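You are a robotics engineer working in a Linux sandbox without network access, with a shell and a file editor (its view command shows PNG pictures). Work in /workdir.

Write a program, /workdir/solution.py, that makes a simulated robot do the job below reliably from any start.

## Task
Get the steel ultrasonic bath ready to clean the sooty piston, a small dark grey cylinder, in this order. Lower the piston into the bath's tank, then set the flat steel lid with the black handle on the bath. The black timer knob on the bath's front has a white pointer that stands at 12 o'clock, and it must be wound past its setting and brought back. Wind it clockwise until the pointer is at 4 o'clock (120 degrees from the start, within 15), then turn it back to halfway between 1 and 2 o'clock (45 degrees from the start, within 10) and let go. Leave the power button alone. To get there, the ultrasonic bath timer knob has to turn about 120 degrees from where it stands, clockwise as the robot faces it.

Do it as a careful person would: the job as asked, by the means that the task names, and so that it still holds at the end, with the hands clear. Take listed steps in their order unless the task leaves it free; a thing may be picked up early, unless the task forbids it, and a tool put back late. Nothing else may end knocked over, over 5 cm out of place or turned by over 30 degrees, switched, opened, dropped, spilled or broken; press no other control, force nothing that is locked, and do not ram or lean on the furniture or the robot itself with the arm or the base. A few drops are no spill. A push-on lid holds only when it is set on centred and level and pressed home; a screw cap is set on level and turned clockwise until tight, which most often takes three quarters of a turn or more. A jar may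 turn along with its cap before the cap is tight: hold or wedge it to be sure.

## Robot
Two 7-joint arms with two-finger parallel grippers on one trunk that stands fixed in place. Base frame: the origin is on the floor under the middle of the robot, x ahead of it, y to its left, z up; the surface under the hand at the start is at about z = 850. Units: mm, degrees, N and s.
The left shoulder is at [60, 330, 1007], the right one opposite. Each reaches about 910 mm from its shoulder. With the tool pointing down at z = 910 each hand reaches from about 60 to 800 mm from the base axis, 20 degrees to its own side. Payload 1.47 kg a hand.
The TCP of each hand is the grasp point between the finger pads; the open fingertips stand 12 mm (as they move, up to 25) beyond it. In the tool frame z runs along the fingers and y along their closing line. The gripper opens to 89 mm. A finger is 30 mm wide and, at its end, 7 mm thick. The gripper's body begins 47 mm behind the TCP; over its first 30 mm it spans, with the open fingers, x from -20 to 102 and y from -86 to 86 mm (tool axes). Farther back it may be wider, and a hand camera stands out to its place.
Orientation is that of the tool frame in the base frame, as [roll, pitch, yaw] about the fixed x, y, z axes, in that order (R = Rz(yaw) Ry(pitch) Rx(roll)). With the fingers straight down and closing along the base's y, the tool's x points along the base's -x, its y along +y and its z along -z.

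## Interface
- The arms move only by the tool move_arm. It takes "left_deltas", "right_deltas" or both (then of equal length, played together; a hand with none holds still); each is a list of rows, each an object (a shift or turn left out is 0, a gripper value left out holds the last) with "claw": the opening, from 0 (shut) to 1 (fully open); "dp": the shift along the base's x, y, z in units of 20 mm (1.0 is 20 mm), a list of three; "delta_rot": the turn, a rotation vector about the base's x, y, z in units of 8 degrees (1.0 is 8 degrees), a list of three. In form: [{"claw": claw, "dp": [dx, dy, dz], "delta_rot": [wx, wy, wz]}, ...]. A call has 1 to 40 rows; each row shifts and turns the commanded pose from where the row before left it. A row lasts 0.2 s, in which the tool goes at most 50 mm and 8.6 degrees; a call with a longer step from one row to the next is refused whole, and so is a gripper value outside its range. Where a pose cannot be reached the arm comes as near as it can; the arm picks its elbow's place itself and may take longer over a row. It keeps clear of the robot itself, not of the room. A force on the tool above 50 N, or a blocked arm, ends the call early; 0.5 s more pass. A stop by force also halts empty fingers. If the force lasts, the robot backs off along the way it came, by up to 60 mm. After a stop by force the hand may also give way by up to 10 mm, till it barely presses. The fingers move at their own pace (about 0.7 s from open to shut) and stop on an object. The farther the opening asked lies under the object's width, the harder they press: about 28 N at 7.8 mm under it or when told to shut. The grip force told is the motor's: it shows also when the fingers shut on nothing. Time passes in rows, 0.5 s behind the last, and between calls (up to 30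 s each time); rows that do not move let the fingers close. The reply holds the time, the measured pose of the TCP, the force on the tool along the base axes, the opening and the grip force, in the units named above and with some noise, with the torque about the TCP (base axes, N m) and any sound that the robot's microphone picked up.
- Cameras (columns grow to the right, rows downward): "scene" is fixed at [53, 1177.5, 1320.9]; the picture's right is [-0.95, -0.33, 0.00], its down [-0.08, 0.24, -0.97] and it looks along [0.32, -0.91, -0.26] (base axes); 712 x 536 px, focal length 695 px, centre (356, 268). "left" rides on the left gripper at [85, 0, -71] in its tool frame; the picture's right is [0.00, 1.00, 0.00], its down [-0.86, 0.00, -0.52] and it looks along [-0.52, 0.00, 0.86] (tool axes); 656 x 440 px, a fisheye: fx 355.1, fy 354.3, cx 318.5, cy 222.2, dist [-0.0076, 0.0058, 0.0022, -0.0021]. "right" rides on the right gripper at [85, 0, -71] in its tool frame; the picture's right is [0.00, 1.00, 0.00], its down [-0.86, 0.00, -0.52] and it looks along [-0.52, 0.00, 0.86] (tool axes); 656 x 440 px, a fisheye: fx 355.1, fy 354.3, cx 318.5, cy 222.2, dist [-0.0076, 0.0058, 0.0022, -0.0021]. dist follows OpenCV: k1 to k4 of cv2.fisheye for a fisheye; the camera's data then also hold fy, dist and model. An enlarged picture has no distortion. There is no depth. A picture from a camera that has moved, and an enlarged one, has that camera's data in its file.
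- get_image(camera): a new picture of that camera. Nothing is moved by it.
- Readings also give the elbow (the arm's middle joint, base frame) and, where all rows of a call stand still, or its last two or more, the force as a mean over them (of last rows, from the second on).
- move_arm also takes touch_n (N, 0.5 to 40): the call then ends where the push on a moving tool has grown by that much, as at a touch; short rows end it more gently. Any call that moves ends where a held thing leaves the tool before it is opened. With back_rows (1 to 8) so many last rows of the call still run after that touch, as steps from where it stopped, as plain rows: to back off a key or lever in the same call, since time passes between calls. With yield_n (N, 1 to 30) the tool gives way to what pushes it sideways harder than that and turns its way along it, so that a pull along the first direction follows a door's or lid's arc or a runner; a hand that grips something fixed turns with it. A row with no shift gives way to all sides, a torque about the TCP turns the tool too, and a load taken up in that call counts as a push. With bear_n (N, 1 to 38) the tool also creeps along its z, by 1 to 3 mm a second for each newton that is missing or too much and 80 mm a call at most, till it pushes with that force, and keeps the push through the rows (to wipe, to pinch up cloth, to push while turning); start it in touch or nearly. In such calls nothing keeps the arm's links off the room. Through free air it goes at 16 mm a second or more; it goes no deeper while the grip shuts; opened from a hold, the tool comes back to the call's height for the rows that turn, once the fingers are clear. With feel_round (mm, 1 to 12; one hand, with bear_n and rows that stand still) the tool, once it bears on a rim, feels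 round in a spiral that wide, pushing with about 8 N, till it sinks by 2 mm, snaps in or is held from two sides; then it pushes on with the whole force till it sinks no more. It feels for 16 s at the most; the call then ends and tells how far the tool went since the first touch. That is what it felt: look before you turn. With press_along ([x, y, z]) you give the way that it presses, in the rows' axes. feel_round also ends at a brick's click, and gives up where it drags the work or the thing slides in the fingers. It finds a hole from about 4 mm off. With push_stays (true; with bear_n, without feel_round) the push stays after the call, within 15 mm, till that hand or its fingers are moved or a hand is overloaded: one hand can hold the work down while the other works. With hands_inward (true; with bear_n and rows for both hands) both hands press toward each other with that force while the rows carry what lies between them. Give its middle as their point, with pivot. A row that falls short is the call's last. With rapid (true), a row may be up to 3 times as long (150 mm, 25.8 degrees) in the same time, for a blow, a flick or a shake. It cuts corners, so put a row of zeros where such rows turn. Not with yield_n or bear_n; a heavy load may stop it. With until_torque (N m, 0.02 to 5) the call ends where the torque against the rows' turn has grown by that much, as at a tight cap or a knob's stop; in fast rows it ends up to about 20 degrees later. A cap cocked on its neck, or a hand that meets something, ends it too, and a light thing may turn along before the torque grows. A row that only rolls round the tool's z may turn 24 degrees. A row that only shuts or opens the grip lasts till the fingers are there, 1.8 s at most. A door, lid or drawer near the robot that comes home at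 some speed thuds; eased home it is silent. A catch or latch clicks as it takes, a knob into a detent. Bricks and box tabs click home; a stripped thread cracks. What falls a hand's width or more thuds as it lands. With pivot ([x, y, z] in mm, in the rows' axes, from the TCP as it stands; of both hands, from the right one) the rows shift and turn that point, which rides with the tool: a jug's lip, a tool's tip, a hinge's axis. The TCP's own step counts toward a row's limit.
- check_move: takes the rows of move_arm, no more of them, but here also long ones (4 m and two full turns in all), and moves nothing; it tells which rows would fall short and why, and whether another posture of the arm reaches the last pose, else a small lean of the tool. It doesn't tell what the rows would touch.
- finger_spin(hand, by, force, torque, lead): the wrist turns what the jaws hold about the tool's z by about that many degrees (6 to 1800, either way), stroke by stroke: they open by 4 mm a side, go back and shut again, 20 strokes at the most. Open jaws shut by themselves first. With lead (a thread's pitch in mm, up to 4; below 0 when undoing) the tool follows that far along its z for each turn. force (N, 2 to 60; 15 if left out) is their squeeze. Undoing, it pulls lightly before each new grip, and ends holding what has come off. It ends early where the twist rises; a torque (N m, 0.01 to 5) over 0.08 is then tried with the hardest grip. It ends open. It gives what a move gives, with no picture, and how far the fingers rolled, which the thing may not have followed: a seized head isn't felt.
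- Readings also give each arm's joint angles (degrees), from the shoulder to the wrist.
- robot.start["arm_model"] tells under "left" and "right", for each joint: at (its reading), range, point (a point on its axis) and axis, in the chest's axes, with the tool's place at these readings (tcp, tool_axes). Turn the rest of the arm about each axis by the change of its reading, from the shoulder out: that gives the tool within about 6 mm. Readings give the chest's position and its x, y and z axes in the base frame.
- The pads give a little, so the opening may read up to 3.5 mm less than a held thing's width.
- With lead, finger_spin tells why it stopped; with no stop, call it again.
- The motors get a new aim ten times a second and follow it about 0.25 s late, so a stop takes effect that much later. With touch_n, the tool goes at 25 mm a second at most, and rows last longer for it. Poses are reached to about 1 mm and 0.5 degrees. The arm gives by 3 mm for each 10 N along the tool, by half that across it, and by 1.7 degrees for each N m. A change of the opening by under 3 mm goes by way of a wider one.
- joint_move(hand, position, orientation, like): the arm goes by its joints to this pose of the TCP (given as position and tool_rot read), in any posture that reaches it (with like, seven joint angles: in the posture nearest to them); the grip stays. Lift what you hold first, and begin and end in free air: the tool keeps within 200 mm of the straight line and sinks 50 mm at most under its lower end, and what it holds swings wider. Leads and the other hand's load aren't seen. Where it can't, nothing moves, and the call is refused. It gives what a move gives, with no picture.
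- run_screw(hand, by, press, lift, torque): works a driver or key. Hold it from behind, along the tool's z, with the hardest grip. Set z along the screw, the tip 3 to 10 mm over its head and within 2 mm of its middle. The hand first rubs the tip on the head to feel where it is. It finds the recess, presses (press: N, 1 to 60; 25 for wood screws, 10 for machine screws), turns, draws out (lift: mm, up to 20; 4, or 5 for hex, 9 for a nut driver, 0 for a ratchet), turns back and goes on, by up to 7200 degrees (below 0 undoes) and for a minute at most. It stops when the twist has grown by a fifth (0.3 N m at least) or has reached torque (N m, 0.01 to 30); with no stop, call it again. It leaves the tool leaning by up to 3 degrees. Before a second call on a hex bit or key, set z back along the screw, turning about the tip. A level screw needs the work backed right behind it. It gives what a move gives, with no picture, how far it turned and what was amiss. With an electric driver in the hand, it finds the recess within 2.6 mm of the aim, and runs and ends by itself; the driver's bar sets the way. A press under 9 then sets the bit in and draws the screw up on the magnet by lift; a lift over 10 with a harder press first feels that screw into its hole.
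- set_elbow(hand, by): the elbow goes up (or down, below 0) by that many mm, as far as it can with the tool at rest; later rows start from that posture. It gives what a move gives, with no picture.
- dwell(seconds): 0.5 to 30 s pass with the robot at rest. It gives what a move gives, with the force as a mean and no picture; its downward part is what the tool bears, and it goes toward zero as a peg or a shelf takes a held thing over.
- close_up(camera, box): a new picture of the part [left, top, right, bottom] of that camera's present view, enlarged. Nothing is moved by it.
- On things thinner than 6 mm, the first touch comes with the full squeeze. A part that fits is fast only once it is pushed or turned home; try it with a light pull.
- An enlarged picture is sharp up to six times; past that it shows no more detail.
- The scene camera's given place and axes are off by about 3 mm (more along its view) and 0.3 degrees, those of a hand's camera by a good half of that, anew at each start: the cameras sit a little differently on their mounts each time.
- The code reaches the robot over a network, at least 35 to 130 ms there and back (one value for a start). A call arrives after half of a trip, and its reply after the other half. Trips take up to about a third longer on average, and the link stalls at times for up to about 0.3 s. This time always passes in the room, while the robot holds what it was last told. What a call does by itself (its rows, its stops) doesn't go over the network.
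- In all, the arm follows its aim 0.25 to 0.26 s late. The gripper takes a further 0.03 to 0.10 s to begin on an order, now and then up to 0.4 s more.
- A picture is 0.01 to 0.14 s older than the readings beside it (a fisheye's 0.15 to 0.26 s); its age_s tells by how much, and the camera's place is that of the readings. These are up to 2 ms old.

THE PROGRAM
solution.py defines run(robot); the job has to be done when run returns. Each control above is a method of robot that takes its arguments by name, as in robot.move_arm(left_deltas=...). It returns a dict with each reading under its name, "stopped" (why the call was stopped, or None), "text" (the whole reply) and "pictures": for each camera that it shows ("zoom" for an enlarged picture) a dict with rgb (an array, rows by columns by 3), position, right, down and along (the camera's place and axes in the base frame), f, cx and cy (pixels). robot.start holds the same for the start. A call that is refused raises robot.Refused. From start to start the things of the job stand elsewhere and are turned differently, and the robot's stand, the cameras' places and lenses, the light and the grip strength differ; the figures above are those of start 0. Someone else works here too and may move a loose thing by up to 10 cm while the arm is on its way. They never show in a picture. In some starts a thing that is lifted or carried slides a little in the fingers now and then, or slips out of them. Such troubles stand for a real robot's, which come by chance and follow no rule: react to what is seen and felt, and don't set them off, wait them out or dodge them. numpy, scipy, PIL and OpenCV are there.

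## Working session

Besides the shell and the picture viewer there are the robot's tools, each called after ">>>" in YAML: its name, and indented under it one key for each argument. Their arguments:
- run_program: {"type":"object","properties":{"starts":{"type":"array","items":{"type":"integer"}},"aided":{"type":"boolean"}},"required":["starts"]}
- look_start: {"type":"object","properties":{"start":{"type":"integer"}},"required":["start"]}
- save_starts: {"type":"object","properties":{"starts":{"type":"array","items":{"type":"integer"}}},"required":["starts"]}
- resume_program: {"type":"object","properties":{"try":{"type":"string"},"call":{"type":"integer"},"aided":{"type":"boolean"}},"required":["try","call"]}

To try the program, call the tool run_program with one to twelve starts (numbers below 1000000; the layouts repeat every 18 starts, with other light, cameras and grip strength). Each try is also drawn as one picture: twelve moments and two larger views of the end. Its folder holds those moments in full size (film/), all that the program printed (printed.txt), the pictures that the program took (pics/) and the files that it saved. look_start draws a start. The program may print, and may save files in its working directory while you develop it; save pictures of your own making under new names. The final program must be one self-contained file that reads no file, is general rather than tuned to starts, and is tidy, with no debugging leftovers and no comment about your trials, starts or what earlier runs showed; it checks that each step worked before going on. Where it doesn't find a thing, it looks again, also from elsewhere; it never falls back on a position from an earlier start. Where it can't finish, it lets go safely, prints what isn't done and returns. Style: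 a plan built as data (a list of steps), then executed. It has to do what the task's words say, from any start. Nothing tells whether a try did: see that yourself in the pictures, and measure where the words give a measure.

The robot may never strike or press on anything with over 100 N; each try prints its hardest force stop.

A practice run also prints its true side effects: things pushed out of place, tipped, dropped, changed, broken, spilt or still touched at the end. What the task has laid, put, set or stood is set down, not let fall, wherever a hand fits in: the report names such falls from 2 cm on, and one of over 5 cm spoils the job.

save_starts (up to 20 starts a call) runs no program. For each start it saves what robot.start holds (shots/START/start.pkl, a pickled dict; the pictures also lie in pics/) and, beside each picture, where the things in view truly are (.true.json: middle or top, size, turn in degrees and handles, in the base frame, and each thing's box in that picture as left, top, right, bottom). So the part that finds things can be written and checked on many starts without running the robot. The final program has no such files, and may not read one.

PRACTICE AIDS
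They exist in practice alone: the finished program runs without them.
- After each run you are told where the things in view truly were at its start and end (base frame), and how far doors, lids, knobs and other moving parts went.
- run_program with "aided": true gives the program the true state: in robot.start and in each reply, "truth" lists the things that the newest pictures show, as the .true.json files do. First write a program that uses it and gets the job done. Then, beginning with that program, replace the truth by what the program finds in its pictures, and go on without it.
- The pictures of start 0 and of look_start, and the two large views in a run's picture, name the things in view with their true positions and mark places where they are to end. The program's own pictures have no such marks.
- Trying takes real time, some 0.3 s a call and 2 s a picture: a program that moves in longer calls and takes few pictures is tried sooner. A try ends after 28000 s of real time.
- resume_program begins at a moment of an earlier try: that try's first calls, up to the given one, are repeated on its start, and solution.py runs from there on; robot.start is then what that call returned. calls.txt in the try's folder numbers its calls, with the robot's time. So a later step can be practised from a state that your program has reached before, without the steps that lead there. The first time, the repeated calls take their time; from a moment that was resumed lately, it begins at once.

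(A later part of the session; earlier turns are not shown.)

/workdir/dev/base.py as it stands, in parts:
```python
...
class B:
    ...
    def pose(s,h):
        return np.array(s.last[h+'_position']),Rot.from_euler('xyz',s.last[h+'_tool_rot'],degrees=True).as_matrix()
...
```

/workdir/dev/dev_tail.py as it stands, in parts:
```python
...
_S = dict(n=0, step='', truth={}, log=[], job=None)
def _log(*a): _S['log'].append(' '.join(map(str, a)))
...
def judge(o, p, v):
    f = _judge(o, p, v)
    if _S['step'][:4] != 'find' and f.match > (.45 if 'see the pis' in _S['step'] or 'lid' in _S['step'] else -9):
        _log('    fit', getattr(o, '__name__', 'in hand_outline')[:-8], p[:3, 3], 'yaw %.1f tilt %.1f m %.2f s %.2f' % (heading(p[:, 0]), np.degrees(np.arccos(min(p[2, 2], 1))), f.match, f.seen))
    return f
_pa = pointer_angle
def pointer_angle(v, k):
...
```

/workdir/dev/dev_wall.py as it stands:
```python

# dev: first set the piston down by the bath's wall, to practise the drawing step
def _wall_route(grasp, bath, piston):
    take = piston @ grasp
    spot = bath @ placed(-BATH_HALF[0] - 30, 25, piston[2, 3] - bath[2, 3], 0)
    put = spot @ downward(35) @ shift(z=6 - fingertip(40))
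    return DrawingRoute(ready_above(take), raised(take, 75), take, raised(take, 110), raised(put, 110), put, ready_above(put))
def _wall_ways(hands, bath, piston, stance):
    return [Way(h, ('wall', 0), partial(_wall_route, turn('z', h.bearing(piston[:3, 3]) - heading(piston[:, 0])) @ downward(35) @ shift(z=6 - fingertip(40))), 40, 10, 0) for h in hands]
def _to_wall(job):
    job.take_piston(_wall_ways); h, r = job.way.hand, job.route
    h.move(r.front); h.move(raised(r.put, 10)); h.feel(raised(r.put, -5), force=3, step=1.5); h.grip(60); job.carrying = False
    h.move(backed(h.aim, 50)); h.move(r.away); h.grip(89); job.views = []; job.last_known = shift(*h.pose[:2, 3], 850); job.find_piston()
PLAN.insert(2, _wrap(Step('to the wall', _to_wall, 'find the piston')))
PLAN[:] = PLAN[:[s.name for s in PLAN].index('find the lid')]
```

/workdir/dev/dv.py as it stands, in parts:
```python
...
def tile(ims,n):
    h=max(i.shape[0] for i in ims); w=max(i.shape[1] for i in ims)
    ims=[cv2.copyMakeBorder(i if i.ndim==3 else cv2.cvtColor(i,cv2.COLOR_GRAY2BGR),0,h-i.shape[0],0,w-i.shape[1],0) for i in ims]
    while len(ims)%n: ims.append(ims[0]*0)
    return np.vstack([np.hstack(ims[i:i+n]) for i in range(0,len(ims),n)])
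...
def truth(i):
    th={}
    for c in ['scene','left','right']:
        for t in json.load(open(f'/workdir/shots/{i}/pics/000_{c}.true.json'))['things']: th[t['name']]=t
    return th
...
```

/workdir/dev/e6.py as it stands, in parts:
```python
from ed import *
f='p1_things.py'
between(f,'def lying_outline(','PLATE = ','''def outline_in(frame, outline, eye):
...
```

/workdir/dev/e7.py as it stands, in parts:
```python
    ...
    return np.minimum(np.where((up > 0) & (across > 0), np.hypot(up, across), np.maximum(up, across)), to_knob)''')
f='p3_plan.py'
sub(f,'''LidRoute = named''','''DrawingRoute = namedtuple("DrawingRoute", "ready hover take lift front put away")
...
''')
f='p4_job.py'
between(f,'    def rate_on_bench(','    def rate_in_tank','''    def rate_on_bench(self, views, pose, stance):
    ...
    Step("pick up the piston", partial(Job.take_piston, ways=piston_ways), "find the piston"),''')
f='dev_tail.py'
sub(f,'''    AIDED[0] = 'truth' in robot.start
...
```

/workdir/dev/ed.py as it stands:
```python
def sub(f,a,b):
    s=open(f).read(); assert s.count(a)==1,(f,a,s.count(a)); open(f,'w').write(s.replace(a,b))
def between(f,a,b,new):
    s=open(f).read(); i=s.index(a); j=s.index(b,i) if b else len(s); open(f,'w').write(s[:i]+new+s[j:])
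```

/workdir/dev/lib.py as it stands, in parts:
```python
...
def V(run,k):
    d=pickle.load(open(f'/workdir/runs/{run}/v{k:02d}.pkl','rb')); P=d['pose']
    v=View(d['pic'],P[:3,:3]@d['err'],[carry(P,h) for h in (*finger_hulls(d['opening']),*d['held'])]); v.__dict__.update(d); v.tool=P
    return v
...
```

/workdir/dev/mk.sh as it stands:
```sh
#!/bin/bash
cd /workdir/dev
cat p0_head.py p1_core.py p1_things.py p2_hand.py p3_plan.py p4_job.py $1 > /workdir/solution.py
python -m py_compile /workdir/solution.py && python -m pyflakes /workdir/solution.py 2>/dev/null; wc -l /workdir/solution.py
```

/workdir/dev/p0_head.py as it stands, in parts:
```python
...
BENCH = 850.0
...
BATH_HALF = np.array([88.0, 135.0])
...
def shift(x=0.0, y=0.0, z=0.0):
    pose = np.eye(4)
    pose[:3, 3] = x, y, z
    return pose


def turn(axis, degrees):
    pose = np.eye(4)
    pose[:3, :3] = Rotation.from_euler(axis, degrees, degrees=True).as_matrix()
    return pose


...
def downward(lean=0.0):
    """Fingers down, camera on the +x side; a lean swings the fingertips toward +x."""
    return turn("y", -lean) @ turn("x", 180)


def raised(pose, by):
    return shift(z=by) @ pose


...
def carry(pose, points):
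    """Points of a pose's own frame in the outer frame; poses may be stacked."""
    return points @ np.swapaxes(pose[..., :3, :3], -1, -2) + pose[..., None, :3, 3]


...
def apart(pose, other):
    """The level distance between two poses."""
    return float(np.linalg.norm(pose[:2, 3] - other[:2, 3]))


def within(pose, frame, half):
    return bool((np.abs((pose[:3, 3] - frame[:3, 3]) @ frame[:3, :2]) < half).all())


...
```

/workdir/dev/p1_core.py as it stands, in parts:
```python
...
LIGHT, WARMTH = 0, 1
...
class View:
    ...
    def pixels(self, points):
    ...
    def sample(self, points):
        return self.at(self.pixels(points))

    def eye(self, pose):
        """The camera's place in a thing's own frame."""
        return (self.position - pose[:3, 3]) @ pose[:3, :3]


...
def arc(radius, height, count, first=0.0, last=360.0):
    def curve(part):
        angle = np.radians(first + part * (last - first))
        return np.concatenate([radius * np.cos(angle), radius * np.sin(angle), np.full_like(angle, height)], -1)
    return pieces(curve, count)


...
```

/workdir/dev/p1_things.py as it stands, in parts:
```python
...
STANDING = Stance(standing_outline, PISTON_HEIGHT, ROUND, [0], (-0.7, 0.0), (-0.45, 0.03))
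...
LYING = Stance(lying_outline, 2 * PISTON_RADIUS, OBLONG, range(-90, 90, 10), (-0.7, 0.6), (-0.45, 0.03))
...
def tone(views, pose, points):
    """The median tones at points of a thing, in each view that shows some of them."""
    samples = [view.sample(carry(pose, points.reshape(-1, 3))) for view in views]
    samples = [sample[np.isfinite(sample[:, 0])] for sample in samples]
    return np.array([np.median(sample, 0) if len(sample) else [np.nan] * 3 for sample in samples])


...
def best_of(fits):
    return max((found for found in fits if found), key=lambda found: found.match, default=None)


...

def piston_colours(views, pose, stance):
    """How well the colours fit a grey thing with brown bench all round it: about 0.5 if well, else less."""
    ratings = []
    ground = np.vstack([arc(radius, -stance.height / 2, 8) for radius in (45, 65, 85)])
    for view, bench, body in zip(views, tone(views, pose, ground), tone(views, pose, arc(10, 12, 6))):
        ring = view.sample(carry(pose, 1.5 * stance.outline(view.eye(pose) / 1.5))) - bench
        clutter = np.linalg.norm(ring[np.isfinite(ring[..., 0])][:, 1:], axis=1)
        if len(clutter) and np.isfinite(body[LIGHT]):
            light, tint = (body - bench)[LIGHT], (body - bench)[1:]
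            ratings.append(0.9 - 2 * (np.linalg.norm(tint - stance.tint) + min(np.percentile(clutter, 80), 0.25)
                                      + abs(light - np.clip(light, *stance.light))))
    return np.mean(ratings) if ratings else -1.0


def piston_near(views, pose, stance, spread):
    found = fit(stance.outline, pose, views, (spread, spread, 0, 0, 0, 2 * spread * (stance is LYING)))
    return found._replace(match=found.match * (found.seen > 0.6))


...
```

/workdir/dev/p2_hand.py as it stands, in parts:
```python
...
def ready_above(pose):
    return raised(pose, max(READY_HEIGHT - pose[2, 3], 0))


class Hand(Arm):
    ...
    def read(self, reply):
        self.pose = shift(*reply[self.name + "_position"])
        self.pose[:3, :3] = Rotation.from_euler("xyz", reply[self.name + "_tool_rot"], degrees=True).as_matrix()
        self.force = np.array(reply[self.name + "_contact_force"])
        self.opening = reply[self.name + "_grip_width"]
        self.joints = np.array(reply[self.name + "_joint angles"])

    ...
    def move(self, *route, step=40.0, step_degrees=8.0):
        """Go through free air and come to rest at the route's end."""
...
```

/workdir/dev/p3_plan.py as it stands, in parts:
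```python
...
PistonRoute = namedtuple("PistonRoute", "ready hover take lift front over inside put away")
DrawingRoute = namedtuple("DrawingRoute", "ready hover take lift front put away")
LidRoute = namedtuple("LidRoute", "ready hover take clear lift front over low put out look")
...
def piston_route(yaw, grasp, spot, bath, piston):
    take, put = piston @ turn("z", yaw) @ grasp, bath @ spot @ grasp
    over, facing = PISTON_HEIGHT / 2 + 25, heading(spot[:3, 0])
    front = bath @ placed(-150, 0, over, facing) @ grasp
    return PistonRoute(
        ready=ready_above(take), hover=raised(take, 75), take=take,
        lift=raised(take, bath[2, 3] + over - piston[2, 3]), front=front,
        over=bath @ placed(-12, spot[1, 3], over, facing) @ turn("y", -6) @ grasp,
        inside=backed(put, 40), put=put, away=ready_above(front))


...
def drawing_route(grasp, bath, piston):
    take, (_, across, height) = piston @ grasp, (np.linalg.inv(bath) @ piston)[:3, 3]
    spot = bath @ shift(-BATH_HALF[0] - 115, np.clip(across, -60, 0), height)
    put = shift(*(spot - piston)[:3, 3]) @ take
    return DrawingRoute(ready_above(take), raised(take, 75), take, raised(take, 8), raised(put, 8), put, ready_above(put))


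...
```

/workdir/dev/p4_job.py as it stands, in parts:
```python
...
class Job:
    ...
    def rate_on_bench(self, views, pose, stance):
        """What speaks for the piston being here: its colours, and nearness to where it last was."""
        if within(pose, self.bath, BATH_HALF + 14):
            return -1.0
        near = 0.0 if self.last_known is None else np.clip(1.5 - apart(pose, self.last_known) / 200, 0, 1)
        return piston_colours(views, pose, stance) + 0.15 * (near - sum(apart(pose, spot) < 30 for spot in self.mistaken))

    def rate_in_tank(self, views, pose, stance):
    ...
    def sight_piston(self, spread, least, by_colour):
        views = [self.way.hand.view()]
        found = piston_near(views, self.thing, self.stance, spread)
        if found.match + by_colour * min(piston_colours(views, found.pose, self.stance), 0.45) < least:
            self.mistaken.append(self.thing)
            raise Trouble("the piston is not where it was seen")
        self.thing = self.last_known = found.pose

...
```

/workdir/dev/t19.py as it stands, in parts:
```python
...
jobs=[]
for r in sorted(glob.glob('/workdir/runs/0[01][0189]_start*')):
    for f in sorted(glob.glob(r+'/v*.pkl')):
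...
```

>>> run_program:
  starts: [3,8]
  aided: true

```text
start 3: the program ran to its end; ended at 429 s after 244 calls; force stops 1, the hardest at 50 N; side effects: none; picture: runs/013_start3/film.png
truly, at the start (base frame, mm): sooty piston middle [529.0, -73.0, 873.0], turned 54.0 degrees; bath lid middle [560.0, 333.0, 866.0], turned 19.0 degrees; ultrasonic bath middle [750.0, 60.0, 940.0], turned -90.0 degrees; ultrasonic bath timer knob middle [653.0, 26.0, 882.0], turned to 0.0 degrees (shut 0.0, open 270.0); brass jet block middle [450.0, -280.0, 858.0], turned -90.0 degrees; new spark plug middle [610.0, -130.0, 894.0], turned -90.0 degrees; degreaser bottle trigger middle [740.0, -91.0, 1030.0], turned to -0.0 degrees (shut 0.0, open 20.0); new air filter middle [600.0, -300.0, 877.0], turned -86.0 degrees
truly, at the end (base frame, mm): sooty piston middle [632.0, 84.0, 873.0], turned 90.0 degrees; bath lid middle [560.0, 333.0, 866.0], turned 19.0 degrees; ultrasonic bath middle [750.0, 60.0, 940.0], turned -90.0 degrees; ultrasonic bath timer knob middle [653.0, 26.0, 882.0], turned to 0.0 degrees (shut 0.0, open 270.0); vice screw bar middle [265.0, 630.0, 896.0], turned to 0.0 degrees (shut 0.0, open 200.0); vice jaw middle [340.0, 630.0, 920.0], slid to 0.0 (shut 0.0, open 80.0); new spark plug middle [610.0, -130.0, 894.0], turned -90.0 degrees; degreaser bottle trigger middle [740.0, -91.0, 1030.0], turned to -0.0 degrees (shut 0.0, open 20.0); spark plug stand middle [610.0, -130.0, 861.0], turned -90.0 degrees; ultrasonic bath power button middle [659.0, -35.0, 876.0], slid to -0.0 (shut 0.0, open 2.0); brass jet block middle [450.0, -280.0, 858.0], turned -90.0 degrees; degreaser bottle middle [750.0, -120.0, 962.0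], turned -70.0 degrees; new air filter middle [600.0, -300.0, 877.0], turned -86.0 degrees
truly, parts that move: ultrasonic bath timer knob turns from 0 (shut) to 270 (open) degrees: 0 at the start, 0 to 0 on the way, 0 at the end; degreaser bottle trigger turns from 0 (shut) to 20 (open) degrees: -0 at the start, -0 to -0 on the way, -0 at the end; ultrasonic bath power button slides from 0 (shut) to 2 (open) mm: -0 at the start, -0 to -0 on the way, -0 at the end; kitchen scale tare button slides from 0 (shut) to 2 (open) mm: -0 at the start, -0 to -0 on the way, -0 at the end; bottom third small-parts cabinet drawer slides from 0 (shut) to 125 (open) mm: 0 at the start, 0 to 0 on the way, 0 at the end; bottom second small-parts cabinet drawer slides from 0 (shut) to 125 (open) mm: 0 at the start, 0 to 0 on the way, 0 at the end; bottom right small-parts cabinet drawer slides from 0 (shut) to 125 (open) mm: 0 at the start, 0 to 0 on the way, 0 at the end; vice jaw slides from 0 (shut) to 80 (open) mm: 0 at the start, 0 to 0 on the way, 0 at the end
Could not pick up the piston: the piston is not where it was seen.
Could not to the wall: the piston is not where it was seen.
Could not to the wall: the piston is not where it was seen.
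Could not to the wall: the left hand was stopped: stopped in row 6 (left hand): the force on the tool passed its limit at 50 N (the readings are from after the stop); the commanded pose is now the measured one.
Could not to the wall: the piston is not where it was seen.
Could not to the wall: the piston is not where it was seen.
Not done: find the piston; to the wall; get the piston clear of the bath; pick up the piston; lower the piston into the tank; look into the tank; see the piston in the tank.
t 429.3 None

start 8: the program ran to its end; ended at 225 s after 128 calls; force stops 2, the hardest at 50 N; side effects: none; picture: runs/013_start8/film.png
truly, at the start (base frame, mm): sooty piston middle [248.0, -206.0, 873.0], turned -92.0 degrees; bath lid middle [308.0, 113.0, 866.0], turned 98.0 degrees; ultrasonic bath middle [650.0, -140.0, 940.0], turned -90.0 degrees; ultrasonic bath timer knob middle [553.0, -174.0, 882.0], turned to 0.0 degrees (shut 0.0, open 270.0); degreaser bottle trigger middle [640.0, -291.0, 1030.0], turned to -0.0 degrees (shut 0.0, open 20.0); new spark plug middle [510.0, -330.0, 894.0], turned -90.0 degrees; spindle nut middle [648.0, 16.0, 859.0], turned 170.0 degrees; wheel spindle middle [644.0, 110.0, 859.0], turned -88.0 degrees; spark plug stand middle [510.0, -330.0, 861.0], turned -90.0 degrees; M8 x 30 bolt middle [894.0, 46.0, 1287.0], turned 0.0 degrees; ultrasonic bath power button middle [559.0, -235.0, 876.0], slid to -0.0 (shut 0.0, open 2.0); bottom left small-parts cabinet drawer middle [895.0, 45.0, 1299.0], slid to 0.0 (shut 0.0, open 125.0); brass jet block middle [350.0, -480.0, 858.0], turned -90.0 degrees; bottom second small-parts cabinet drawer middle [895.0, -52.0, 1299.0], slid to 0.0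 (shut 0.0, open 125.0); M8 x 50 bolt middle [894.0, 46.0, 1360.0], turned 0.0 degrees
truly, at the end (base frame, mm): sooty piston middle [675.0, -139.0, 933.0], turned -46.0 degrees; bath top [650.0, -140.0, 910.0], turned -90.0 degrees; bath lid middle [308.0, 113.0, 866.0], turned 98.0 degrees; ultrasonic bath middle [650.0, -140.0, 940.0], turned -90.0 degrees; ultrasonic bath timer knob middle [553.0, -174.0, 882.0], turned to 0.0 degrees (shut 0.0, open 270.0); degreaser bottle trigger middle [640.0, -291.0, 1030.0], turned to -0.0 degrees (shut 0.0, open 20.0); ultrasonic bath power button middle [559.0, -235.0, 876.0], slid to -0.0 (shut 0.0, open 2.0); vice jaw middle [240.0, 430.0, 920.0], slid to 0.0 (shut 0.0, open 80.0); new spark plug middle [510.0, -330.0, 894.0], turned -90.0 degrees; degreaser bottle middle [650.0, -320.0, 962.0], turned -70.0 degrees; vice screw bar middle [165.0, 430.0, 896.0], turned to 0.0 degrees (shut 0.0, open 200.0); spark plug stand middle [510.0, -330.0, 861.0], turned -90.0 degrees; spindle nut middle [648.0, 16.0, 859.0], turned 170.0 degrees; wheel spindle middle [644.0, 110.0, 859.0], turned -88.0 degrees; M8 x 40 bolt middle [894.0, -148.0, 1287.0], turned 0.0 degrees; bottom third small-parts cabinet drawer middle [895.0, -148.0, 1299.0], slid to 0.0 (shut 0.0, open 125.0)
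truly, parts that move: ultrasonic bath timer knob turns from 0 (shut) to 270 (open) degrees: 0 at the start, 0 to 0 on the way, 0 at the end; degreaser bottle trigger turns from 0 (shut) to 20 (open) degrees: -0 at the start, -0 to -0 on the way, -0 at the end; ultrasonic bath power button slides from 0 (shut) to 2 (open) mm: -0 at the start, -0 to -0 on the way, -0 at the end; bottom left small-parts cabinet drawer slides from 0 (shut) to 125 (open) mm: 0 at the start, 0 to 0 on the way, 0 at the end; bottom second small-parts cabinet drawer slides from 0 (shut) to 125 (open) mm: 0 at the start, 0 to 0 on the way, 0 at the end; kitchen scale tare button slides from 0 (shut) to 2 (open) mm: -0 at the start, -0 to -0 on the way, -0 at the end; vice jaw slides from 0 (shut) to 80 (open) mm: 0 at the start, 0 to 0 on the way, 0 at the end; vice screw bar turns from 0 (shut) to 200 (open) degrees: 0 at the start, 0 to 0 on the way, 0 at the end
Could not to the wall: the left hand was stopped: stopped in row 4 (left hand): the force on the tool passed its limit at 50 N (the readings are from after the stop); the commanded pose is now the measured one.
Could not to the wall: the left hand was stopped: stopped in row 4 (left hand): the force on the tool passed its limit at 50 N (the readings are from after the stop); the commanded pose is now the measured one.
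Done: the piston is in the tank, the lid is on and the timer is set.
t 225.4 None
```

```bash
cd /workdir/dev; for s in 3 8; do echo == $s; cut -c1-190 /workdir/runs/013_start$s/log.txt | grep -v "  check" | grep -E "^#|!!|way |ok cpu|fit|stopped|view" | cut -c1-170 | head -90; done
```

```text
== 3
    fit pads [ 280.5  153.4 1285. ] yaw 180.0 tilt 180.0 m 0.99 s 1.00
    fit pads [ 352.3 -170.2 1228.8] yaw 180.0 tilt 179.9 m 1.00 s 1.00
  view 0
  view 1
# find the bath
    ok cpu 3.0 bath [749.1  60.1] 0.4 thing None 
# find the piston
    ok cpu 2.0 bath [749.1  60.1] 0.4 thing [526.9 -73.  873.5] 
# to the wall
    way left ('wall', 0) clear 10.0 cost 0.00
  view 2
    fit standing [528.3 -73.6 873.5] yaw 0.0 tilt 0.0 m 1.00 s 1.00
  view 3
    fit standing [528.2 -73.9 873.5] yaw 0.0 tilt 0.0 m 0.88 s 1.00
  view 4
    32.1 l move_ 10 3 [621.1  84.2 895.6] F [-2.4  0.8 -0.7] w 39.4 q [ 42  18 -19 120 -39  14  62] stopped in row 4 (left hand): the force on the tool changed by as much
  view 5
    fit standing [631.9  84.  873.5] yaw 0.0 tilt 0.0 m 0.71 s 1.00
    fit standing [ 602.  -258.2  873.5] yaw 0.0 tilt 0.0 m 0.47 s 1.00
    fit standing [ 622.2 -108.8  873.5] yaw 0.0 tilt 0.0 m 0.44 s 1.00
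    fit standing [616.8 -95.2 873.5] yaw 0.0 tilt 0.0 m 0.39 s 1.00
    fit standing [ 604.1 -353.8  873.5] yaw 0.0 tilt 0.0 m 0.41 s 1.00
    fit standing [640.6  99.8 873.5] yaw 0.0 tilt 0.0 m 0.40 s 1.00
    fit standing [594.3 700.1 873.5] yaw 0.0 tilt 0.0 m 0.20 s 0.69
    fit standing [632.5 400.7 873.5] yaw 0.0 tilt 0.0 m 0.38 s 1.00
    fit upended [ 602.3 -259.5  873.5] yaw 0.0 tilt 0.0 m 0.46 s 1.00
    fit upended [ 604.6 -353.8  873.5] yaw 0.0 tilt 0.0 m 0.37 s 1.00
    fit upended [291.8  85.9 873.5] yaw 0.0 tilt 0.0 m 0.42 s 1.00
    fit upended [637.4  87.2 873.5] yaw 0.0 tilt 0.0 m 0.40 s 1.00
    fit lying [ 604.7 -305.2  870. ] yaw -9.1 tilt 0.0 m 0.47 s 1.00
    fit lying [860.3 430.7 870. ] yaw 1.1 tilt 0.0 m 0.74 s 1.00
    fit lying [ 605.5 -380.1  870. ] yaw 4.8 tilt 0.0 m 0.28 s 1.00
    fit lying [ 603.8 -355.8  870. ] yaw 5.5 tilt 0.0 m 0.35 s 1.00
    fit lying [641.4 402.9 870. ] yaw 19.9 tilt 0.0 m 0.50 s 1.00
    fit lying [ 621.8 -122.1  870. ] yaw 1.2 tilt 0.0 m 0.73 s 1.00
    fit lying [ 621.6 -121.9  870. ] yaw -0.2 tilt 0.0 m 0.76 s 1.00
    fit lying [ 604.5 -306.   870. ] yaw -9.2 tilt 0.0 m 0.46 s 1.00
    fit lying [639.1  90.4 870. ] yaw 45.4 tilt 0.0 m 0.57 s 1.00
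    fit lying [ 187.  -165.7  870. ] yaw 74.4 tilt 0.0 m 0.51 s 1.00
    fit lying [946.9 385.1 870. ] yaw -78.7 tilt 0.0 m 0.69 s 1.00
    fit lying [293.8 211.  870. ] yaw 2.0 tilt 0.0 m 0.59 s 1.00
  view 6
    fit standing [631.7  84.6 873.5] yaw 0.0 tilt 0.0 m 0.69 s 1.00
    fit standing [ 603.7 -258.2  873.5] yaw 0.0 tilt 0.0 m 0.45 s 1.00
    fit standing [ 619.  -115.4  873.5] yaw 0.0 tilt 0.0 m 0.42 s 1.00
    fit standing [ 608.2 -352.1  873.5] yaw 0.0 tilt 0.0 m 0.54 s 1.00
    fit standing [628.8 396.1 873.5] yaw 0.0 tilt 0.0 m 0.36 s 1.00
    fit standing [290.6  94.1 873.5] yaw 0.0 tilt 0.0 m 0.60 s 1.00
    fit standing [ 597.  -140.7  873.5] yaw 0.0 tilt 0.0 m 0.66 s 1.00
    fit standing [856.6 464.8 873.5] yaw 0.0 tilt 0.0 m 0.32 s 0.88
    fit upended [ 603.5 -258.4  873.5] yaw 0.0 tilt 0.0 m 0.47 s 1.00
    fit upended [ 608.9 -351.4  873.5] yaw 0.0 tilt 0.0 m 0.47 s 1.00
    fit upended [265.1  57.1 873.5] yaw 0.0 tilt 0.0 m 0.51 s 1.00
    fit lying [ 607.4 -355.8  870. ] yaw 3.4 tilt 0.0 m 0.47 s 1.00
    fit lying [ 625.  -119.9  870. ] yaw -1.7 tilt 0.0 m 0.68 s 1.00
    fit lying [ 607.2 -353.4  870. ] yaw 3.4 tilt 0.0 m 0.49 s 1.00
    fit lying [643.1  92.8 870. ] yaw 24.9 tilt 0.0 m 0.63 s 1.00
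    fit lying [639.5 399.7 870. ] yaw 19.4 tilt 0.0 m 0.47 s 1.00
    fit lying [ 603.8 -301.2  870. ] yaw 2.7 tilt 0.0 m 0.41 s 1.00
    fit lying [ 177.7 -176.7  870. ] yaw 77.1 tilt 0.0 m 0.56 s 1.00
    fit lying [ 216.2 -249.6  870. ] yaw -1.3 tilt 0.0 m 0.44 s 1.00
    fit lying [ 623.4 -141.   870. ] yaw -11.0 tilt 0.0 m 0.61 s 1.00
  view 7
    fit standing [264.9 118.9 873.5] yaw 0.0 tilt 0.0 m 0.52 s 1.00
    fit standing [ 443.2 -217.4  873.5] yaw 0.0 tilt 0.0 m 0.33 s 1.00
    fit standing [307.3 601.2 873.5] yaw 0.0 tilt 0.0 m 0.32 s 1.00
    fit standing [352.2 553.2 873.5] yaw 0.0 tilt 0.0 m 0.27 s 1.00
    fit standing [292.9 682.1 873.5] yaw 0.0 tilt 0.0 m 0.51 s 1.00
    fit standing [288.1 630.9 873.5] yaw 0.0 tilt 0.0 m 0.66 s 1.00
    fit standing [304.  776.8 873.5] yaw 0.0 tilt 0.0 m 0.63 s 1.00
    fit standing [ 76.7 394.1 873.5] yaw 0.0 tilt 0.0 m 0.40 s 1.00
    fit standing [ 34.6 404.2 873.5] yaw 0.0 tilt 0.0 m 0.50 s 1.00
    fit upended [263.9 221.7 873.5] yaw 0.0 tilt 0.0 m 0.46 s 1.00
    fit upended [247.2 152.5 873.5] yaw 0.0 tilt 0.0 m 0.57 s 1.00
    fit upended [279.1 201.9 873.5] yaw 0.0 tilt 0.0 m 0.38 s 1.00
    fit lying [258.7  50.2 870. ] yaw 0.4 tilt 0.0 m 0.27 s 1.00
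    fit lying [261.8 103.1 870. ] yaw -10.6 tilt 0.0 m 0.61 s 1.00
    fit lying [428.2 689.1 870. ] yaw -84.1 tilt 0.0 m 0.51 s 1.00
    fit lying [ 169.9 -122.2  870. ] yaw 69.8 tilt 0.0 m 0.52 s 1.00
    fit lying [259.1  14.2 870. ] yaw -3.2 tilt 0.0 m 0.35 s 1.00
    fit lying [263.8 240.2 870. ] yaw -6.8 tilt 0.0 m 0.58 s 1.00
    fit lying [258.7  83.2 870. ] yaw -1.0 tilt 0.0 m 0.40 s 1.00
    fit lying [284.7 649.9 870. ] yaw 2.8 tilt 0.0 m 0.68 s 1.00
    fit lying [330.4 787.  870. ] yaw 1.4 tilt 0.0 m 0.49 s 1.00
    fit lying [258.5  13.5 870. ] yaw -0.6 tilt 0.0 m 0.30 s 1.00
    fit lying [296.6 622.6 870. ] yaw -79.8 tilt 0.0 m 0.85 s 1.00
    fit lying [258.5 -22.9 870. ] yaw -0.5 tilt 0.0 m 0.25 s 1.00
    fit lying [258.2 -44.5 870. ] yaw 1.6 tilt 0.0 m 0.29 s 1.00
    fit lying [264.3 255.7 870. ] yaw 1.1 tilt 0.0 m 0.46 s 1.00
    fit lying [343.3 745.1 870. ] yaw 1.3 tilt 0.0 m 0.70 s 1.00
== 8
    fit pads [ 462.4   30.6 1229. ] yaw -180.0 tilt 180.0 m 0.95 s 1.00
    fit pads [ 302.9 -246.7 1231.5] yaw -180.0 tilt 180.0 m 0.99 s 1.00
  view 0
  view 1
# find the bath
    ok cpu 2.7 bath [ 649.5 -140.8] 0.3 thing None 
# find the piston
    ok cpu 1.7 bath [ 649.5 -140.8] 0.3 thing [ 247.4 -207.5  873.5] 
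# to the wall
    way left ('wall', 0) clear 10.0 cost 0.00
  view 2
    fit standing [ 248.7 -204.9  873.5] yaw 0.0 tilt 0.0 m 0.94 s 1.00
  view 3
    fit standing [ 248.6 -204.8  873.5] yaw 0.0 tilt 0.0 m 0.86 s 1.00
  view 4
    30.0 l move_ 5  [ 522.5 -114.9  921.5] F [ 1.2 -0.5  2. ] w 40.2 q [ 59  23 -10 104 -40  36  81] stopped in row 4 (left hand): the force on the tool passed its limit 
!! the left hand was stopped: stopped in row 4 (left hand): the force on the tool passed its limit at 50 N (the readings are from after the stop); the commanded pose is n
    40.2 l move_ 13 4 [ 244.4 -196.1  887.9] F [1.3 0.4 0.6] w 40.2 q [ 82   9  -8 137  17  -1 -14] stopped in row 7 (left hand): the force on the tool changed by as much
# find the piston
  view 5
    ok cpu 1.4 bath [ 649.5 -140.8] 0.3 thing [ 245.5 -205.2  873.5] 
# to the wall
    way left ('wall', 0) clear 10.0 cost 0.00
  view 6
    fit standing [ 248.6 -206.2  873.5] yaw 0.0 tilt 0.0 m 0.96 s 1.00
  view 7
    fit standing [ 248.9 -206.4  873.5] yaw 0.0 tilt 0.0 m 0.89 s 1.00
  view 8
    80.5 l move_ 5  [ 523.  -116.3  921.4] F [ 2.6 -0.2  1.9] w 39.8 q [ 59  23 -10 104 -40  37  80] stopped in row 4 (left hand): the force on the tool passed its limit 
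!! the left hand was stopped: stopped in row 4 (left hand): the force on the tool passed its limit at 50 N (the readings are from after the stop); the commanded pose is n
    91.1 l move_ 13 4 [ 244.7 -198.2  887.2] F [-0.1 -0.1  0.7] w 39.8 q [ 82  10  -9 136  17  -1 -14] stopped in row 8 (left hand): the force on the tool changed by as m
# find the piston
  view 9
    ok cpu 2.1 bath [ 649.5 -140.8] 0.3 thing [ 245.6 -206.5  873.5] 
# to the wall
    way left ('wall', 0) clear 10.0 cost 0.00
  view 10
    fit standing [ 248.8 -206.8  873.5] yaw 0.0 tilt 0.0 m 0.95 s 1.00
  view 11
    fit standing [ 249.8 -206.6  873.5] yaw 0.0 tilt 0.0 m 0.90 s 1.00
  view 12
   133.2 l move_ 10 3 [ 521.5 -115.5  890.2] F [ 0.2  0.6 -0.2] w 39.9 q [ 59  26 -11 105 -43  33  84] stopped in row 7 (left hand): the force on the tool changed by as m
  view 13
    fit standing [ 528.7 -114.6  873.5] yaw 0.0 tilt 0.0 m 0.77 s 1.00
    fit standing [ 497.7 -458.   873.5] yaw 0.0 tilt 0.0 m 0.46 s 1.00
    fit standing [ 500.8 -549.3  873.5] yaw 0.0 tilt 0.0 m 0.57 s 1.00
    fit standing [ 518.6 -295.   873.5] yaw 0.0 tilt 0.0 m 0.44 s 1.00
    fit upended [182.  287.3 873.5] yaw 0.0 tilt 0.0 m 0.46 s 1.00
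    fit upended [ 818.6 -549.7  873.5] yaw 0.0 tilt 0.0 m 0.30 s 1.00
    fit upended [ 201.2 -214.5  873.5] yaw 0.0 tilt 0.0 m 0.45 s 1.00
    fit lying [ 500.6 -498.1  870. ] yaw 0.5 tilt 0.0 m 0.34 s 1.00
    fit lying [160.2 304.3 870. ] yaw -93.3 tilt 0.0 m 0.59 s 1.00
    fit lying [ 496.9 -574.1  870. ] yaw 4.3 tilt 0.0 m 0.29 s 1.00
    fit lying [ 501.2 -308.3  870. ] yaw -90.6 tilt 0.0 m 0.68 s 1.00
    fit lying [ 173.1 -219.4  870. ] yaw 0.1 tilt 0.0 m 0.51 s 1.00
    fit lying [ 538.8 -118.4  870. ] yaw 0.2 tilt 0.0 m 0.45 s 1.00
    fit lying [ 495.7 -337.3  870. ] yaw -0.7 tilt 0.0 m 0.54 s 1.00
    fit lying [386.8  15.7 870. ] yaw 8.7 tilt 0.0 m 0.50 s 1.00
    fit lying [ 539.2 -110.9  870. ] yaw 0.7 tilt 0.0 m 0.44 s 1.00
    fit lying [ 496. -498.  870.] yaw -13.1 tilt 0.0 m 0.54 s 1.00
    fit lying [ 498.7 -575.1  870. ] yaw -2.5 tilt 0.0 m 0.46 s 1.00
    fit lying [ 498.6 -553.9  870. ] yaw 13.9 tilt 0.0 m 0.52 s 1.00
    fit lying [ 497.9 -530.2  870. ] yaw -10.2 tilt 0.0 m 0.30 s 1.00
    ok cpu 2.7 bath [ 649.5 -140.8] 0.3 thing [ 528.7 -114.6  873.5] 
# get the piston clear of the bath
    way left ('drawing', 40.0, 2) clear 6.7 cost 0.23
  view 14
    fit standing [ 531.  -115.1  873.5] yaw 0.0 tilt 0.0 m 0.87 s 1.00
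  view 15
    fit standing [ 531.1 -114.3  873.5] yaw 0.0 tilt 0.0 m 0.57 s 1.00
  view 16
   176.2 l move_ 14 3 [ 434.8 -142.8  886.3] F [-0.2  1.   0. ] w 39.9 q [ 59  22   3 111 -66  45 112] stopped in row 9 (left hand): the force on the tool changed by as m
  view 17
    fit standing [ 445.  -140.9  873.5] yaw 0.0 tilt 0.0 m 0.92 s 1.00
    fit standing [ 498.1 -455.1  873.5] yaw 0.0 tilt 0.0 m 0.64 s 1.00
    fit standing [ 523.1 -310.9  873.5] yaw 0.0 tilt 0.0 m 0.68 s 1.00
    fit standing [ 500.5 -548.9  873.5] yaw 0.0 tilt 0.0 m 0.45 s 1.00
    fit upended [186.4 278.9 873.5] yaw 0.0 tilt 0.0 m 0.54 s 1.00
    fit upended [ 498.5 -455.   873.5] yaw 0.0 tilt 0.0 m 0.54 s 1.00
    fit upended [ 804.7 -549.2  873.5] yaw 0.0 tilt 0.0 m 0.30 s 1.00
    fit upended [ 500.1 -548.6  873.5] yaw 0.0 tilt 0.0 m 0.43 s 1.00
    fit upended [ 188.5 -222.6  873.5] yaw 0.0 tilt 0.0 m 0.41 s 1.00
    fit lying [ 500.  -494.7  870. ] yaw -11.7 tilt 0.0 m 0.50 s 1.00
    fit lying [ 504.3 -552.3  870. ] yaw -7.7 tilt 0.0 m 0.44 s 1.00
    fit lying [154.9 294.7 870. ] yaw -88.4 tilt 0.0 m 0.47 s 0.86
    fit lying [ 518.1 -316.1  870. ] yaw -1.5 tilt 0.0 m 0.70 s 1.00
    fit lying [383.5  16.  870. ] yaw 8.3 tilt 0.0 m 0.54 s 1.00
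    fit lying [ 522.3 -316.5  870. ] yaw 15.2 tilt 0.0 m 0.50 s 1.00
    fit lying [ 450.2 -133.4  870. ] yaw -35.7 tilt 0.0 m 0.53 s 1.00
    fit lying [271.9  -8.3 870. ] yaw -82.7 tilt 0.0 m 0.56 s 1.00
```

```bash
cd /workdir/dev; grep -E "^#|!!|way |ok cpu" /workdir/runs/013_start3/log.txt | cut -c1-140 | head -24; cat > t24.py <<'E'
import os; os.environ['PARTS']='p0_head p1_core p1_things p2_hand p3_plan p4_job'; os.environ['OMP_NUM_THREADS']='1'
from lib import *
ims=[]
for run,k in [('013_start3',5),('013_start3',6),('013_start3',13),('013_start3',14),('013_start8',13),('013_start8',14),('013_start8',15),('011_start17',6)]:
    v=V(run,k); t=v.truth.get('sooty piston')
    if not t: continue
    st=LYING if t['tilt']==90 else STANDING
    P=shift(*t['centre'])
    f=best_of(piston_near([v],P@turn('z',a),st,5) for a in (range(0,180,15) if st is LYING else [0]))
    ground = np.vstack([arc(radius, -20, 8) for radius in (45, 65, 85)])
    bench=tone([v],f.pose,ground)[0]; body=tone([v],f.pose,arc(10,12,6))[0]
    ring = v.sample(carry(f.pose, 1.5 * st.outline(v.eye(f.pose) / 1.5))) - bench
    cl=np.linalg.norm(ring[np.isfinite(ring[..., 0])][:, 1:], axis=1)
    print(run,k,v.step,'d %.0f m %.2f c %.2f'%(apart(f.pose,P),f.match,piston_colours([v],f.pose,st)),'bench',bench,'body',body-bench,'clutter',np.percentile(cl,[50,80]))
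    c=v.pixels(P[:3,3][None])[0]; im=(255*(v.pic['rgb'][...,::-1]/255.)**.6).astype(np.uint8)
    ims.append(cv2.warpAffine(im,np.array([[2,0,150-2*c[0]],[0,2,150-2*c[1]]],float),(300,300),flags=cv2.INTER_CUBIC))
cv2.imwrite('/tmp/a.png',tile(ims,4))
E
python t24.py
```

```text
# find the bath
    ok cpu 3.0 bath [749.1  60.1] 0.4 thing None 
# find the piston
    ok cpu 2.0 bath [749.1  60.1] 0.4 thing [526.9 -73.  873.5] 
# to the wall
    way left ('wall', 0) clear 10.0 cost 0.00
    ok cpu 11.5 bath [749.1  60.1] 0.4 thing [424.4 692.1 870. ] lying
# get the piston clear of the bath
    ok cpu 0.0 bath [749.1  60.1] 0.4 thing [424.4 692.1 870. ] lying
# pick up the piston
    way left ('piston', 47.0, 1) clear 5.8 cost 0.25
!! the piston is not where it was seen
# find the piston
    ok cpu 13.8 bath [749.1  60.1] 0.4 thing [605.7 -77.1 870. ] lying
# to the wall
    way left ('wall', 0) clear 10.0 cost 0.00
!! the piston is not where it was seen
# find the piston
    ok cpu 15.7 bath [749.1  60.1] 0.4 thing [ 598.  -166.9  870. ] lying
# to the wall
    way left ('wall', 0) clear 10.0 cost 0.00
!! the piston is not where it was seen
# find the piston
    ok cpu 16.2 bath [749.1  60.1] 0.4 thing [326.  693.4 870. ] lying
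013_start3 5 to the wall d 0 m 0.71 c 0.16 bench [4.7  0.38 0.01] body [-0.7  -0.31  0.03] clutter [0.04 0.23]
013_start3 6 to the wall d 1 m 0.69 c 0.19 bench [4.56 0.37 0.01] body [-0.69 -0.29  0.03] clutter [0.07 0.2 ]
013_start3 13 find the piston d 0 m 0.67 c 0.18 bench [4.67 0.37 0.01] body [-0.69 -0.3   0.02] clutter [0.04 0.21]
013_start3 14 find the piston d 0 m 0.65 c 0.20 bench [4.53 0.38 0.01] body [-0.69 -0.31  0.02] clutter [0.07 0.21]
013_start8 13 to the wall d 4 m 0.77 c 0.32 bench [4.99 0.54 0.02] body [-0.58 -0.34  0.03] clutter [0.04 0.18]
013_start8 14 get the piston clear of the bath d 1 m 0.86 c 0.20 bench [4.22 0.45 0.01] body [-0.55 -0.27  0.02] clutter [0.07 0.17]
013_start8 15 get the piston clear of the bath d 2 m 0.48 c -0.09 bench [4.36 0.33 0.01] body [-0.55 -0.14  0.01] clutter [0.05 0.18]
011_start17 6 find the piston d 1 m 0.70 c 0.40 bench [4.58 0.28 0.01] body [ 0.14 -0.36  0.03] clutter [0.09 0.16]
```

View /tmp/a.png

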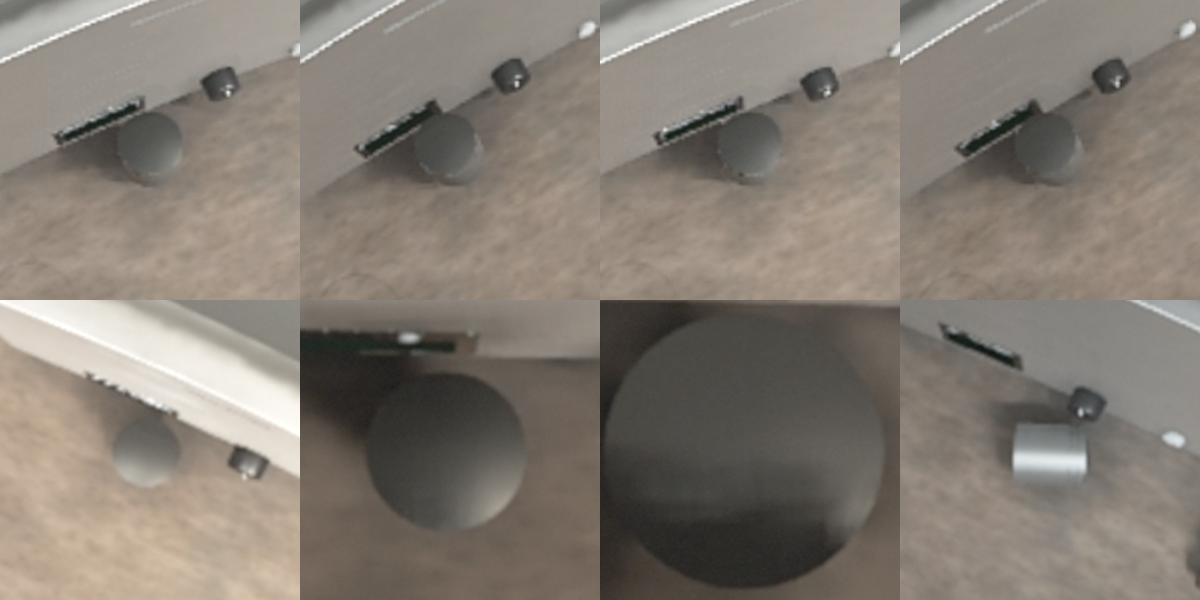

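```bash
cd /workdir/dev; cat > e8.py <<'E'
from ed import *
f='p1_things.py'
between(f,'def piston_colours(','def piston_near(','''def bench_behind(view, points, bath):
    """The tones seen toward some points, leaving out those where the bath stands behind them."""
    rays = points.reshape(-1, 3) - view.position
    ground = view.position + rays * (BENCH - view.position[2]) / rays[:, 2:]
    open_bench = (np.abs((ground - bath[:3, 3]) @ bath[:3, :2]) > BATH_HALF + 3).any(1)
    tones = view.sample(ground)
    return tones[open_bench & np.isfinite(tones[:, 0])]


def piston_colours(views, pose, stance, bath):
    """How well the colours fit a grey thing with brown bench all round it: about 0.5 if well, else less."""
    ratings = []
    ground = carry(pose, np.vstack([arc(radius, -stance.height / 2, 8) for radius in (45, 65, 85)]))
    for view, body in zip(views, tone(views, pose, arc(10, 12, 6))):
        ring = bench_behind(view, carry(pose, 1.5 * stance.outline(view.eye(pose) / 1.5)), bath)
        around = bench_behind(view, ground, bath)
        if len(ring) and len(around) and np.isfinite(body[LIGHT]):
            bench = np.median(around, 0)
            light, tint = (body - bench)[LIGHT], (body - bench)[1:]
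            clutter = min(np.percentile(np.linalg.norm((ring - bench)[:, 1:], axis=1), 80), 0.25)
            ratings.append(0.9 - 2 * (np.linalg.norm(tint - stance.tint) + clutter
                                      + abs(light - np.clip(light, *stance.light))))
    return np.mean(ratings) if ratings else -1.0


''')
f='p4_job.py'
sub(f,'''        return piston_colours(views, pose, stance) + 0.15 * (near - sum(apart(pose, spot) < 30 for spot in self.mistaken))
''','''        doubt = sum(apart(pose, spot) < 30 for spot in self.mistaken)
        return piston_colours(views, pose, stance, self.bath) + 0.15 * (near - doubt)
''')
sub(f,'piston_colours(views, found.pose, self.stance)','piston_colours(views, found.pose, self.stance, self.bath)')
f='p3_plan.py'
sub(f,'hover=raised(take, 75)','hover=raised(take, 110)')
sub(f,'''    return DrawingRoute(ready_above(take), raised(take, 75), take, raised(take, 8), raised(put, 8), put, ready_above(put))''','''    return DrawingRoute(ready_above(take), raised(take, 110), take, raised(take, 8), raised(put, 8), put)''')
sub(f,'"ready hover take lift front put away")','"ready hover take lift front put")')
sub('dev_wall.py',', put, ready_above(put))',', put)'); sub('dev_wall.py','h.move(r.away)','h.move(ready_above(r.put))')
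s=open('dev_wall.py').read().replace('downward(35)','downward(45)'); open('dev_wall.py','w').write(s)
sub('dev_tail.py',"_S['step'][:4] != 'find' and","_S['step'][:4] not in ('find', 'to t') and not _S.get('seek') and")
sub('dev_tail.py',"_pa = pointer_angle",'''_sp = seek_piston
def seek_piston(*a, **k):
    _S['seek'] = 1; r = _sp(*a, **k); _S['seek'] = 0
    _log('    seek', r and (r.pose[:3, 3], r.stance.outline.__name__[:-8], round(r.match, 2))); return r
_pa = pointer_angle''')
E
python e8.py; sed -i 's/piston_colours(\[v\],f.pose,st)/piston_colours([v],f.pose,st,v.bath)/' t24.py; python t24.py | cut -c1-90; sed -i "s#runs/0\[01\]\[0189\]_start\*#runs/01[13]_start*#" t19.py; python t19.py | awk 'NR<=18 || NR%3==0' | head -60
```

```text
013_start3 5 to the wall d 0 m 0.71 c 0.53 bench [4.7  0.38 0.01] body [-0.7  -0.31  0.03]
013_start3 6 to the wall d 1 m 0.69 c 0.42 bench [4.56 0.37 0.01] body [-0.69 -0.29  0.03]
013_start3 13 find the piston d 0 m 0.67 c 0.54 bench [4.67 0.37 0.01] body [-0.69 -0.3   
013_start3 14 find the piston d 0 m 0.65 c 0.48 bench [4.53 0.38 0.01] body [-0.69 -0.31  
013_start8 13 to the wall d 4 m 0.77 c 0.45 bench [4.99 0.54 0.02] body [-0.58 -0.34  0.03
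013_start8 14 get the piston clear of the bath d 1 m 0.86 c 0.52 bench [4.22 0.45 0.01] bo
013_start8 15 get the piston clear of the bath d 2 m 0.48 c -0.10 bench [4.36 0.33 0.01] b
011_start17 6 find the piston d 1 m 0.70 c 0.48 bench [4.58 0.28 0.01] body [ 0.14 -0.36  
0 1.29( 2)/0.60  0.00( 0)/0.58  1.01( 3)/0.63
1 1.41( 1)/0.99[719. -90.]  0.00( 0)/0.53  1.21( 1)/0.98[201. 739.]
2 1.50( 1)/0.66  0.00( 0)/0.64  1.24( 4)/0.92
3 1.29( 2)/0.60  0.90( 3)/0.62  0.00( 0)/0.81
4 1.31( 2)/0.44  0.88( 3)/0.49  0.65(11)/0.39
5 1.35( 2)/0.54  0.00( 0)/0.08  1.03( 4)/0.74
6 1.45( 1)/0.38  0.00( 0)/0.36  1.14( 4)/0.93
7 1.37( 0)/0.43  0.00( 0)/0.53  1.26( 3)/0.62
8 1.65( 2)/0.48  0.00( 0)/0.00  0.00( 0)/0.78
9 1.43( 1)/0.34  0.00( 0)/0.45  0.00( 0)/0.76
10 1.48( 1)/0.61  0.00( 0)/0.44  0.00( 0)/0.64
11 1.48( 2)/0.86  0.00( 0)/0.00  0.00( 0)/0.57
12 1.44( 3)/0.77  0.84( 4)/0.54  1.20( 1)/0.90
13 1.43( 2)/0.45  0.00( 0)/0.00  1.16( 3)/0.73
14 1.27( 1)/0.54  0.87( 1)/0.28  0.00( 0)/0.92
15 1.44( 1)/0.41  0.00( 0)/0.32  1.22( 2)/0.84
16 1.47( 1)/0.96[765. -36.]  0.82( 1)/0.48  0.00( 0)/0.80
17 1.49( 2)/0.86  0.00( 0)/0.63  1.21( 0)/0.89
('011_start1', 6) 90 0.00( 0)/0.59  0.00( 0)/0.83  0.00( 0)/0.91
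('011_start1', 9) 90 0.00( 0)/0.94  0.00( 0)/0.78  1.20( 4)/0.61
('011_start1', 14) 149 0.00( 0)/0.65  0.00( 0)/0.83  0.00( 0)/0.96[554. 725.]
('011_start1', 17) 145 0.00( 0)/0.96[188. 725.]  0.00( 0)/0.80  0.00( 0)/0.81
('011_start1', 20) 140 0.00( 0)/0.23  0.00( 0)/0.32  0.00( 0)/0.84
('011_start1', 23) 140 0.00( 0)/1.00[ 497. -154.]  0.00( 0)/0.63  0.00( 0)/1.10[ 748. -635.]
('011_start1', 26) 136 0.00( 0)/0.47  0.00( 0)/0.00  0.00( 0)/1.03[ 494. -231.]
('011_start1', 29) 135 0.00( 0)/0.87  0.00( 0)/0.59  0.00( 0)/1.04[501. -27.]
('011_start1', 32) 135 0.00( 0)/0.53  0.00( 0)/0.82  0.00( 0)/0.83
('011_start1', 35) 90 0.00( 0)/0.83  0.00( 0)/0.00  0.00( 0)/0.97[217. 683.]
('011_start1', 38) 90 0.00( 0)/0.59  0.00( 0)/0.86  0.00( 0)/0.86
('011_start1', 41) 90 0.00( 0)/0.87  0.00( 0)/0.78  0.00( 0)/0.85
('011_start1', 44) 90 0.00( 0)/0.17  0.00( 0)/0.78  0.00( 0)/0.87
('011_start1', 47) 90 0.00( 0)/0.97[ 497. -154.]  0.00( 0)/0.59  0.00( 0)/1.10[ 748. -633.]
('011_start1', 50) 90 0.00( 0)/0.52  0.00( 0)/0.00  0.00( 0)/1.06[ 495. -230.]
('011_start17', 7) 90 0.00( 0)/0.86  0.00( 0)/0.68  1.19( 2)/1.18[ 856. -357.]
('011_start17', 10) 90 0.00( 0)/0.77  0.00( 0)/0.75  1.27( 4)/1.40[ 846. -251.]
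('011_start17', 13) 90 0.00( 0)/0.88  0.00( 0)/0.59  1.18( 2)/0.88
('011_start17', 16) 90 0.00( 0)/0.90  0.00( 0)/0.56  1.19( 2)/1.06[ 853. -332.]
('013_start3', 13) 0 1.19( 0)/0.52  0.00( 0)/0.71  1.05( 4)/0.75
('013_start3', 16) 0 1.34( 2)/0.67  0.00( 0)/0.93  1.29( 5)/0.86
('013_start3', 19) 0 1.30( 4)/1.02[424. 690.]  0.82( 5)/0.00  0.00( 0)/1.28[424. 692.]
('013_start3', 23) 0 0.00( 0)/0.85  0.00( 0)/0.91  0.00( 0)/0.90
('013_start3', 26) 0 1.19(10)/0.68  0.00( 0)/0.61  1.25( 6)/0.78
('013_start3', 30) 0 1.17( 0)/0.43  0.49(18)/0.70  0.88(10)/0.81
('013_start3', 33) 0 1.34( 2)/0.62  0.00( 0)/0.93  0.73(16)/0.80
('013_start3', 36) 0 1.26( 3)/0.98[424. 690.]  0.81( 5)/0.00  0.00( 0)/1.26[424. 692.]
('013_start3', 39) 0 1.14( 1)/0.64  0.00( 0)/0.73  0.89(15)/0.62
('013_start3', 42) 0 0.00( 0)/0.62  0.00( 0)/0.67  0.00( 0)/0.77
('013_start3', 45) 0 0.58(12)/0.62  0.00( 0)/0.79  0.00( 0)/1.06[ 598. -167.]
('013_start3', 49) 0 0.00( 0)/0.87  0.00( 0)/0.98[279. 201.]  0.00( 0)/0.85
('013_start3', 52) 0 1.22( 8)/0.77  0.00( 0)/0.69  1.25( 8)/0.77
('013_start8', 5) 0 1.45( 3)/1.14[ 716. -438.]  0.67(14)/0.42  0.97(12)/0.67
```

```bash
cd /workdir/dev; python - <<'E'
from ed import *
sub('p4_job.py','''        if within(pose, self.bath, BATH_HALF + 14):
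            return -1.0
''','''        if within(pose, self.bath, BATH_HALF + 14) or (pose - self.bath)[:3, 3] @ self.bath[:3, 0] > 0:
            return -1.0
''')
sub('p4_job.py','''"""What speaks for the piston being here: its colours, and nearness to where it last was."""''','''"""What speaks for the piston being here, before the bath: its colours, and nearness to where it last was."""''')
E
./mk.sh "dev_tail.py dev_wall.py"
```

```text
1389 /workdir/solution.py
```

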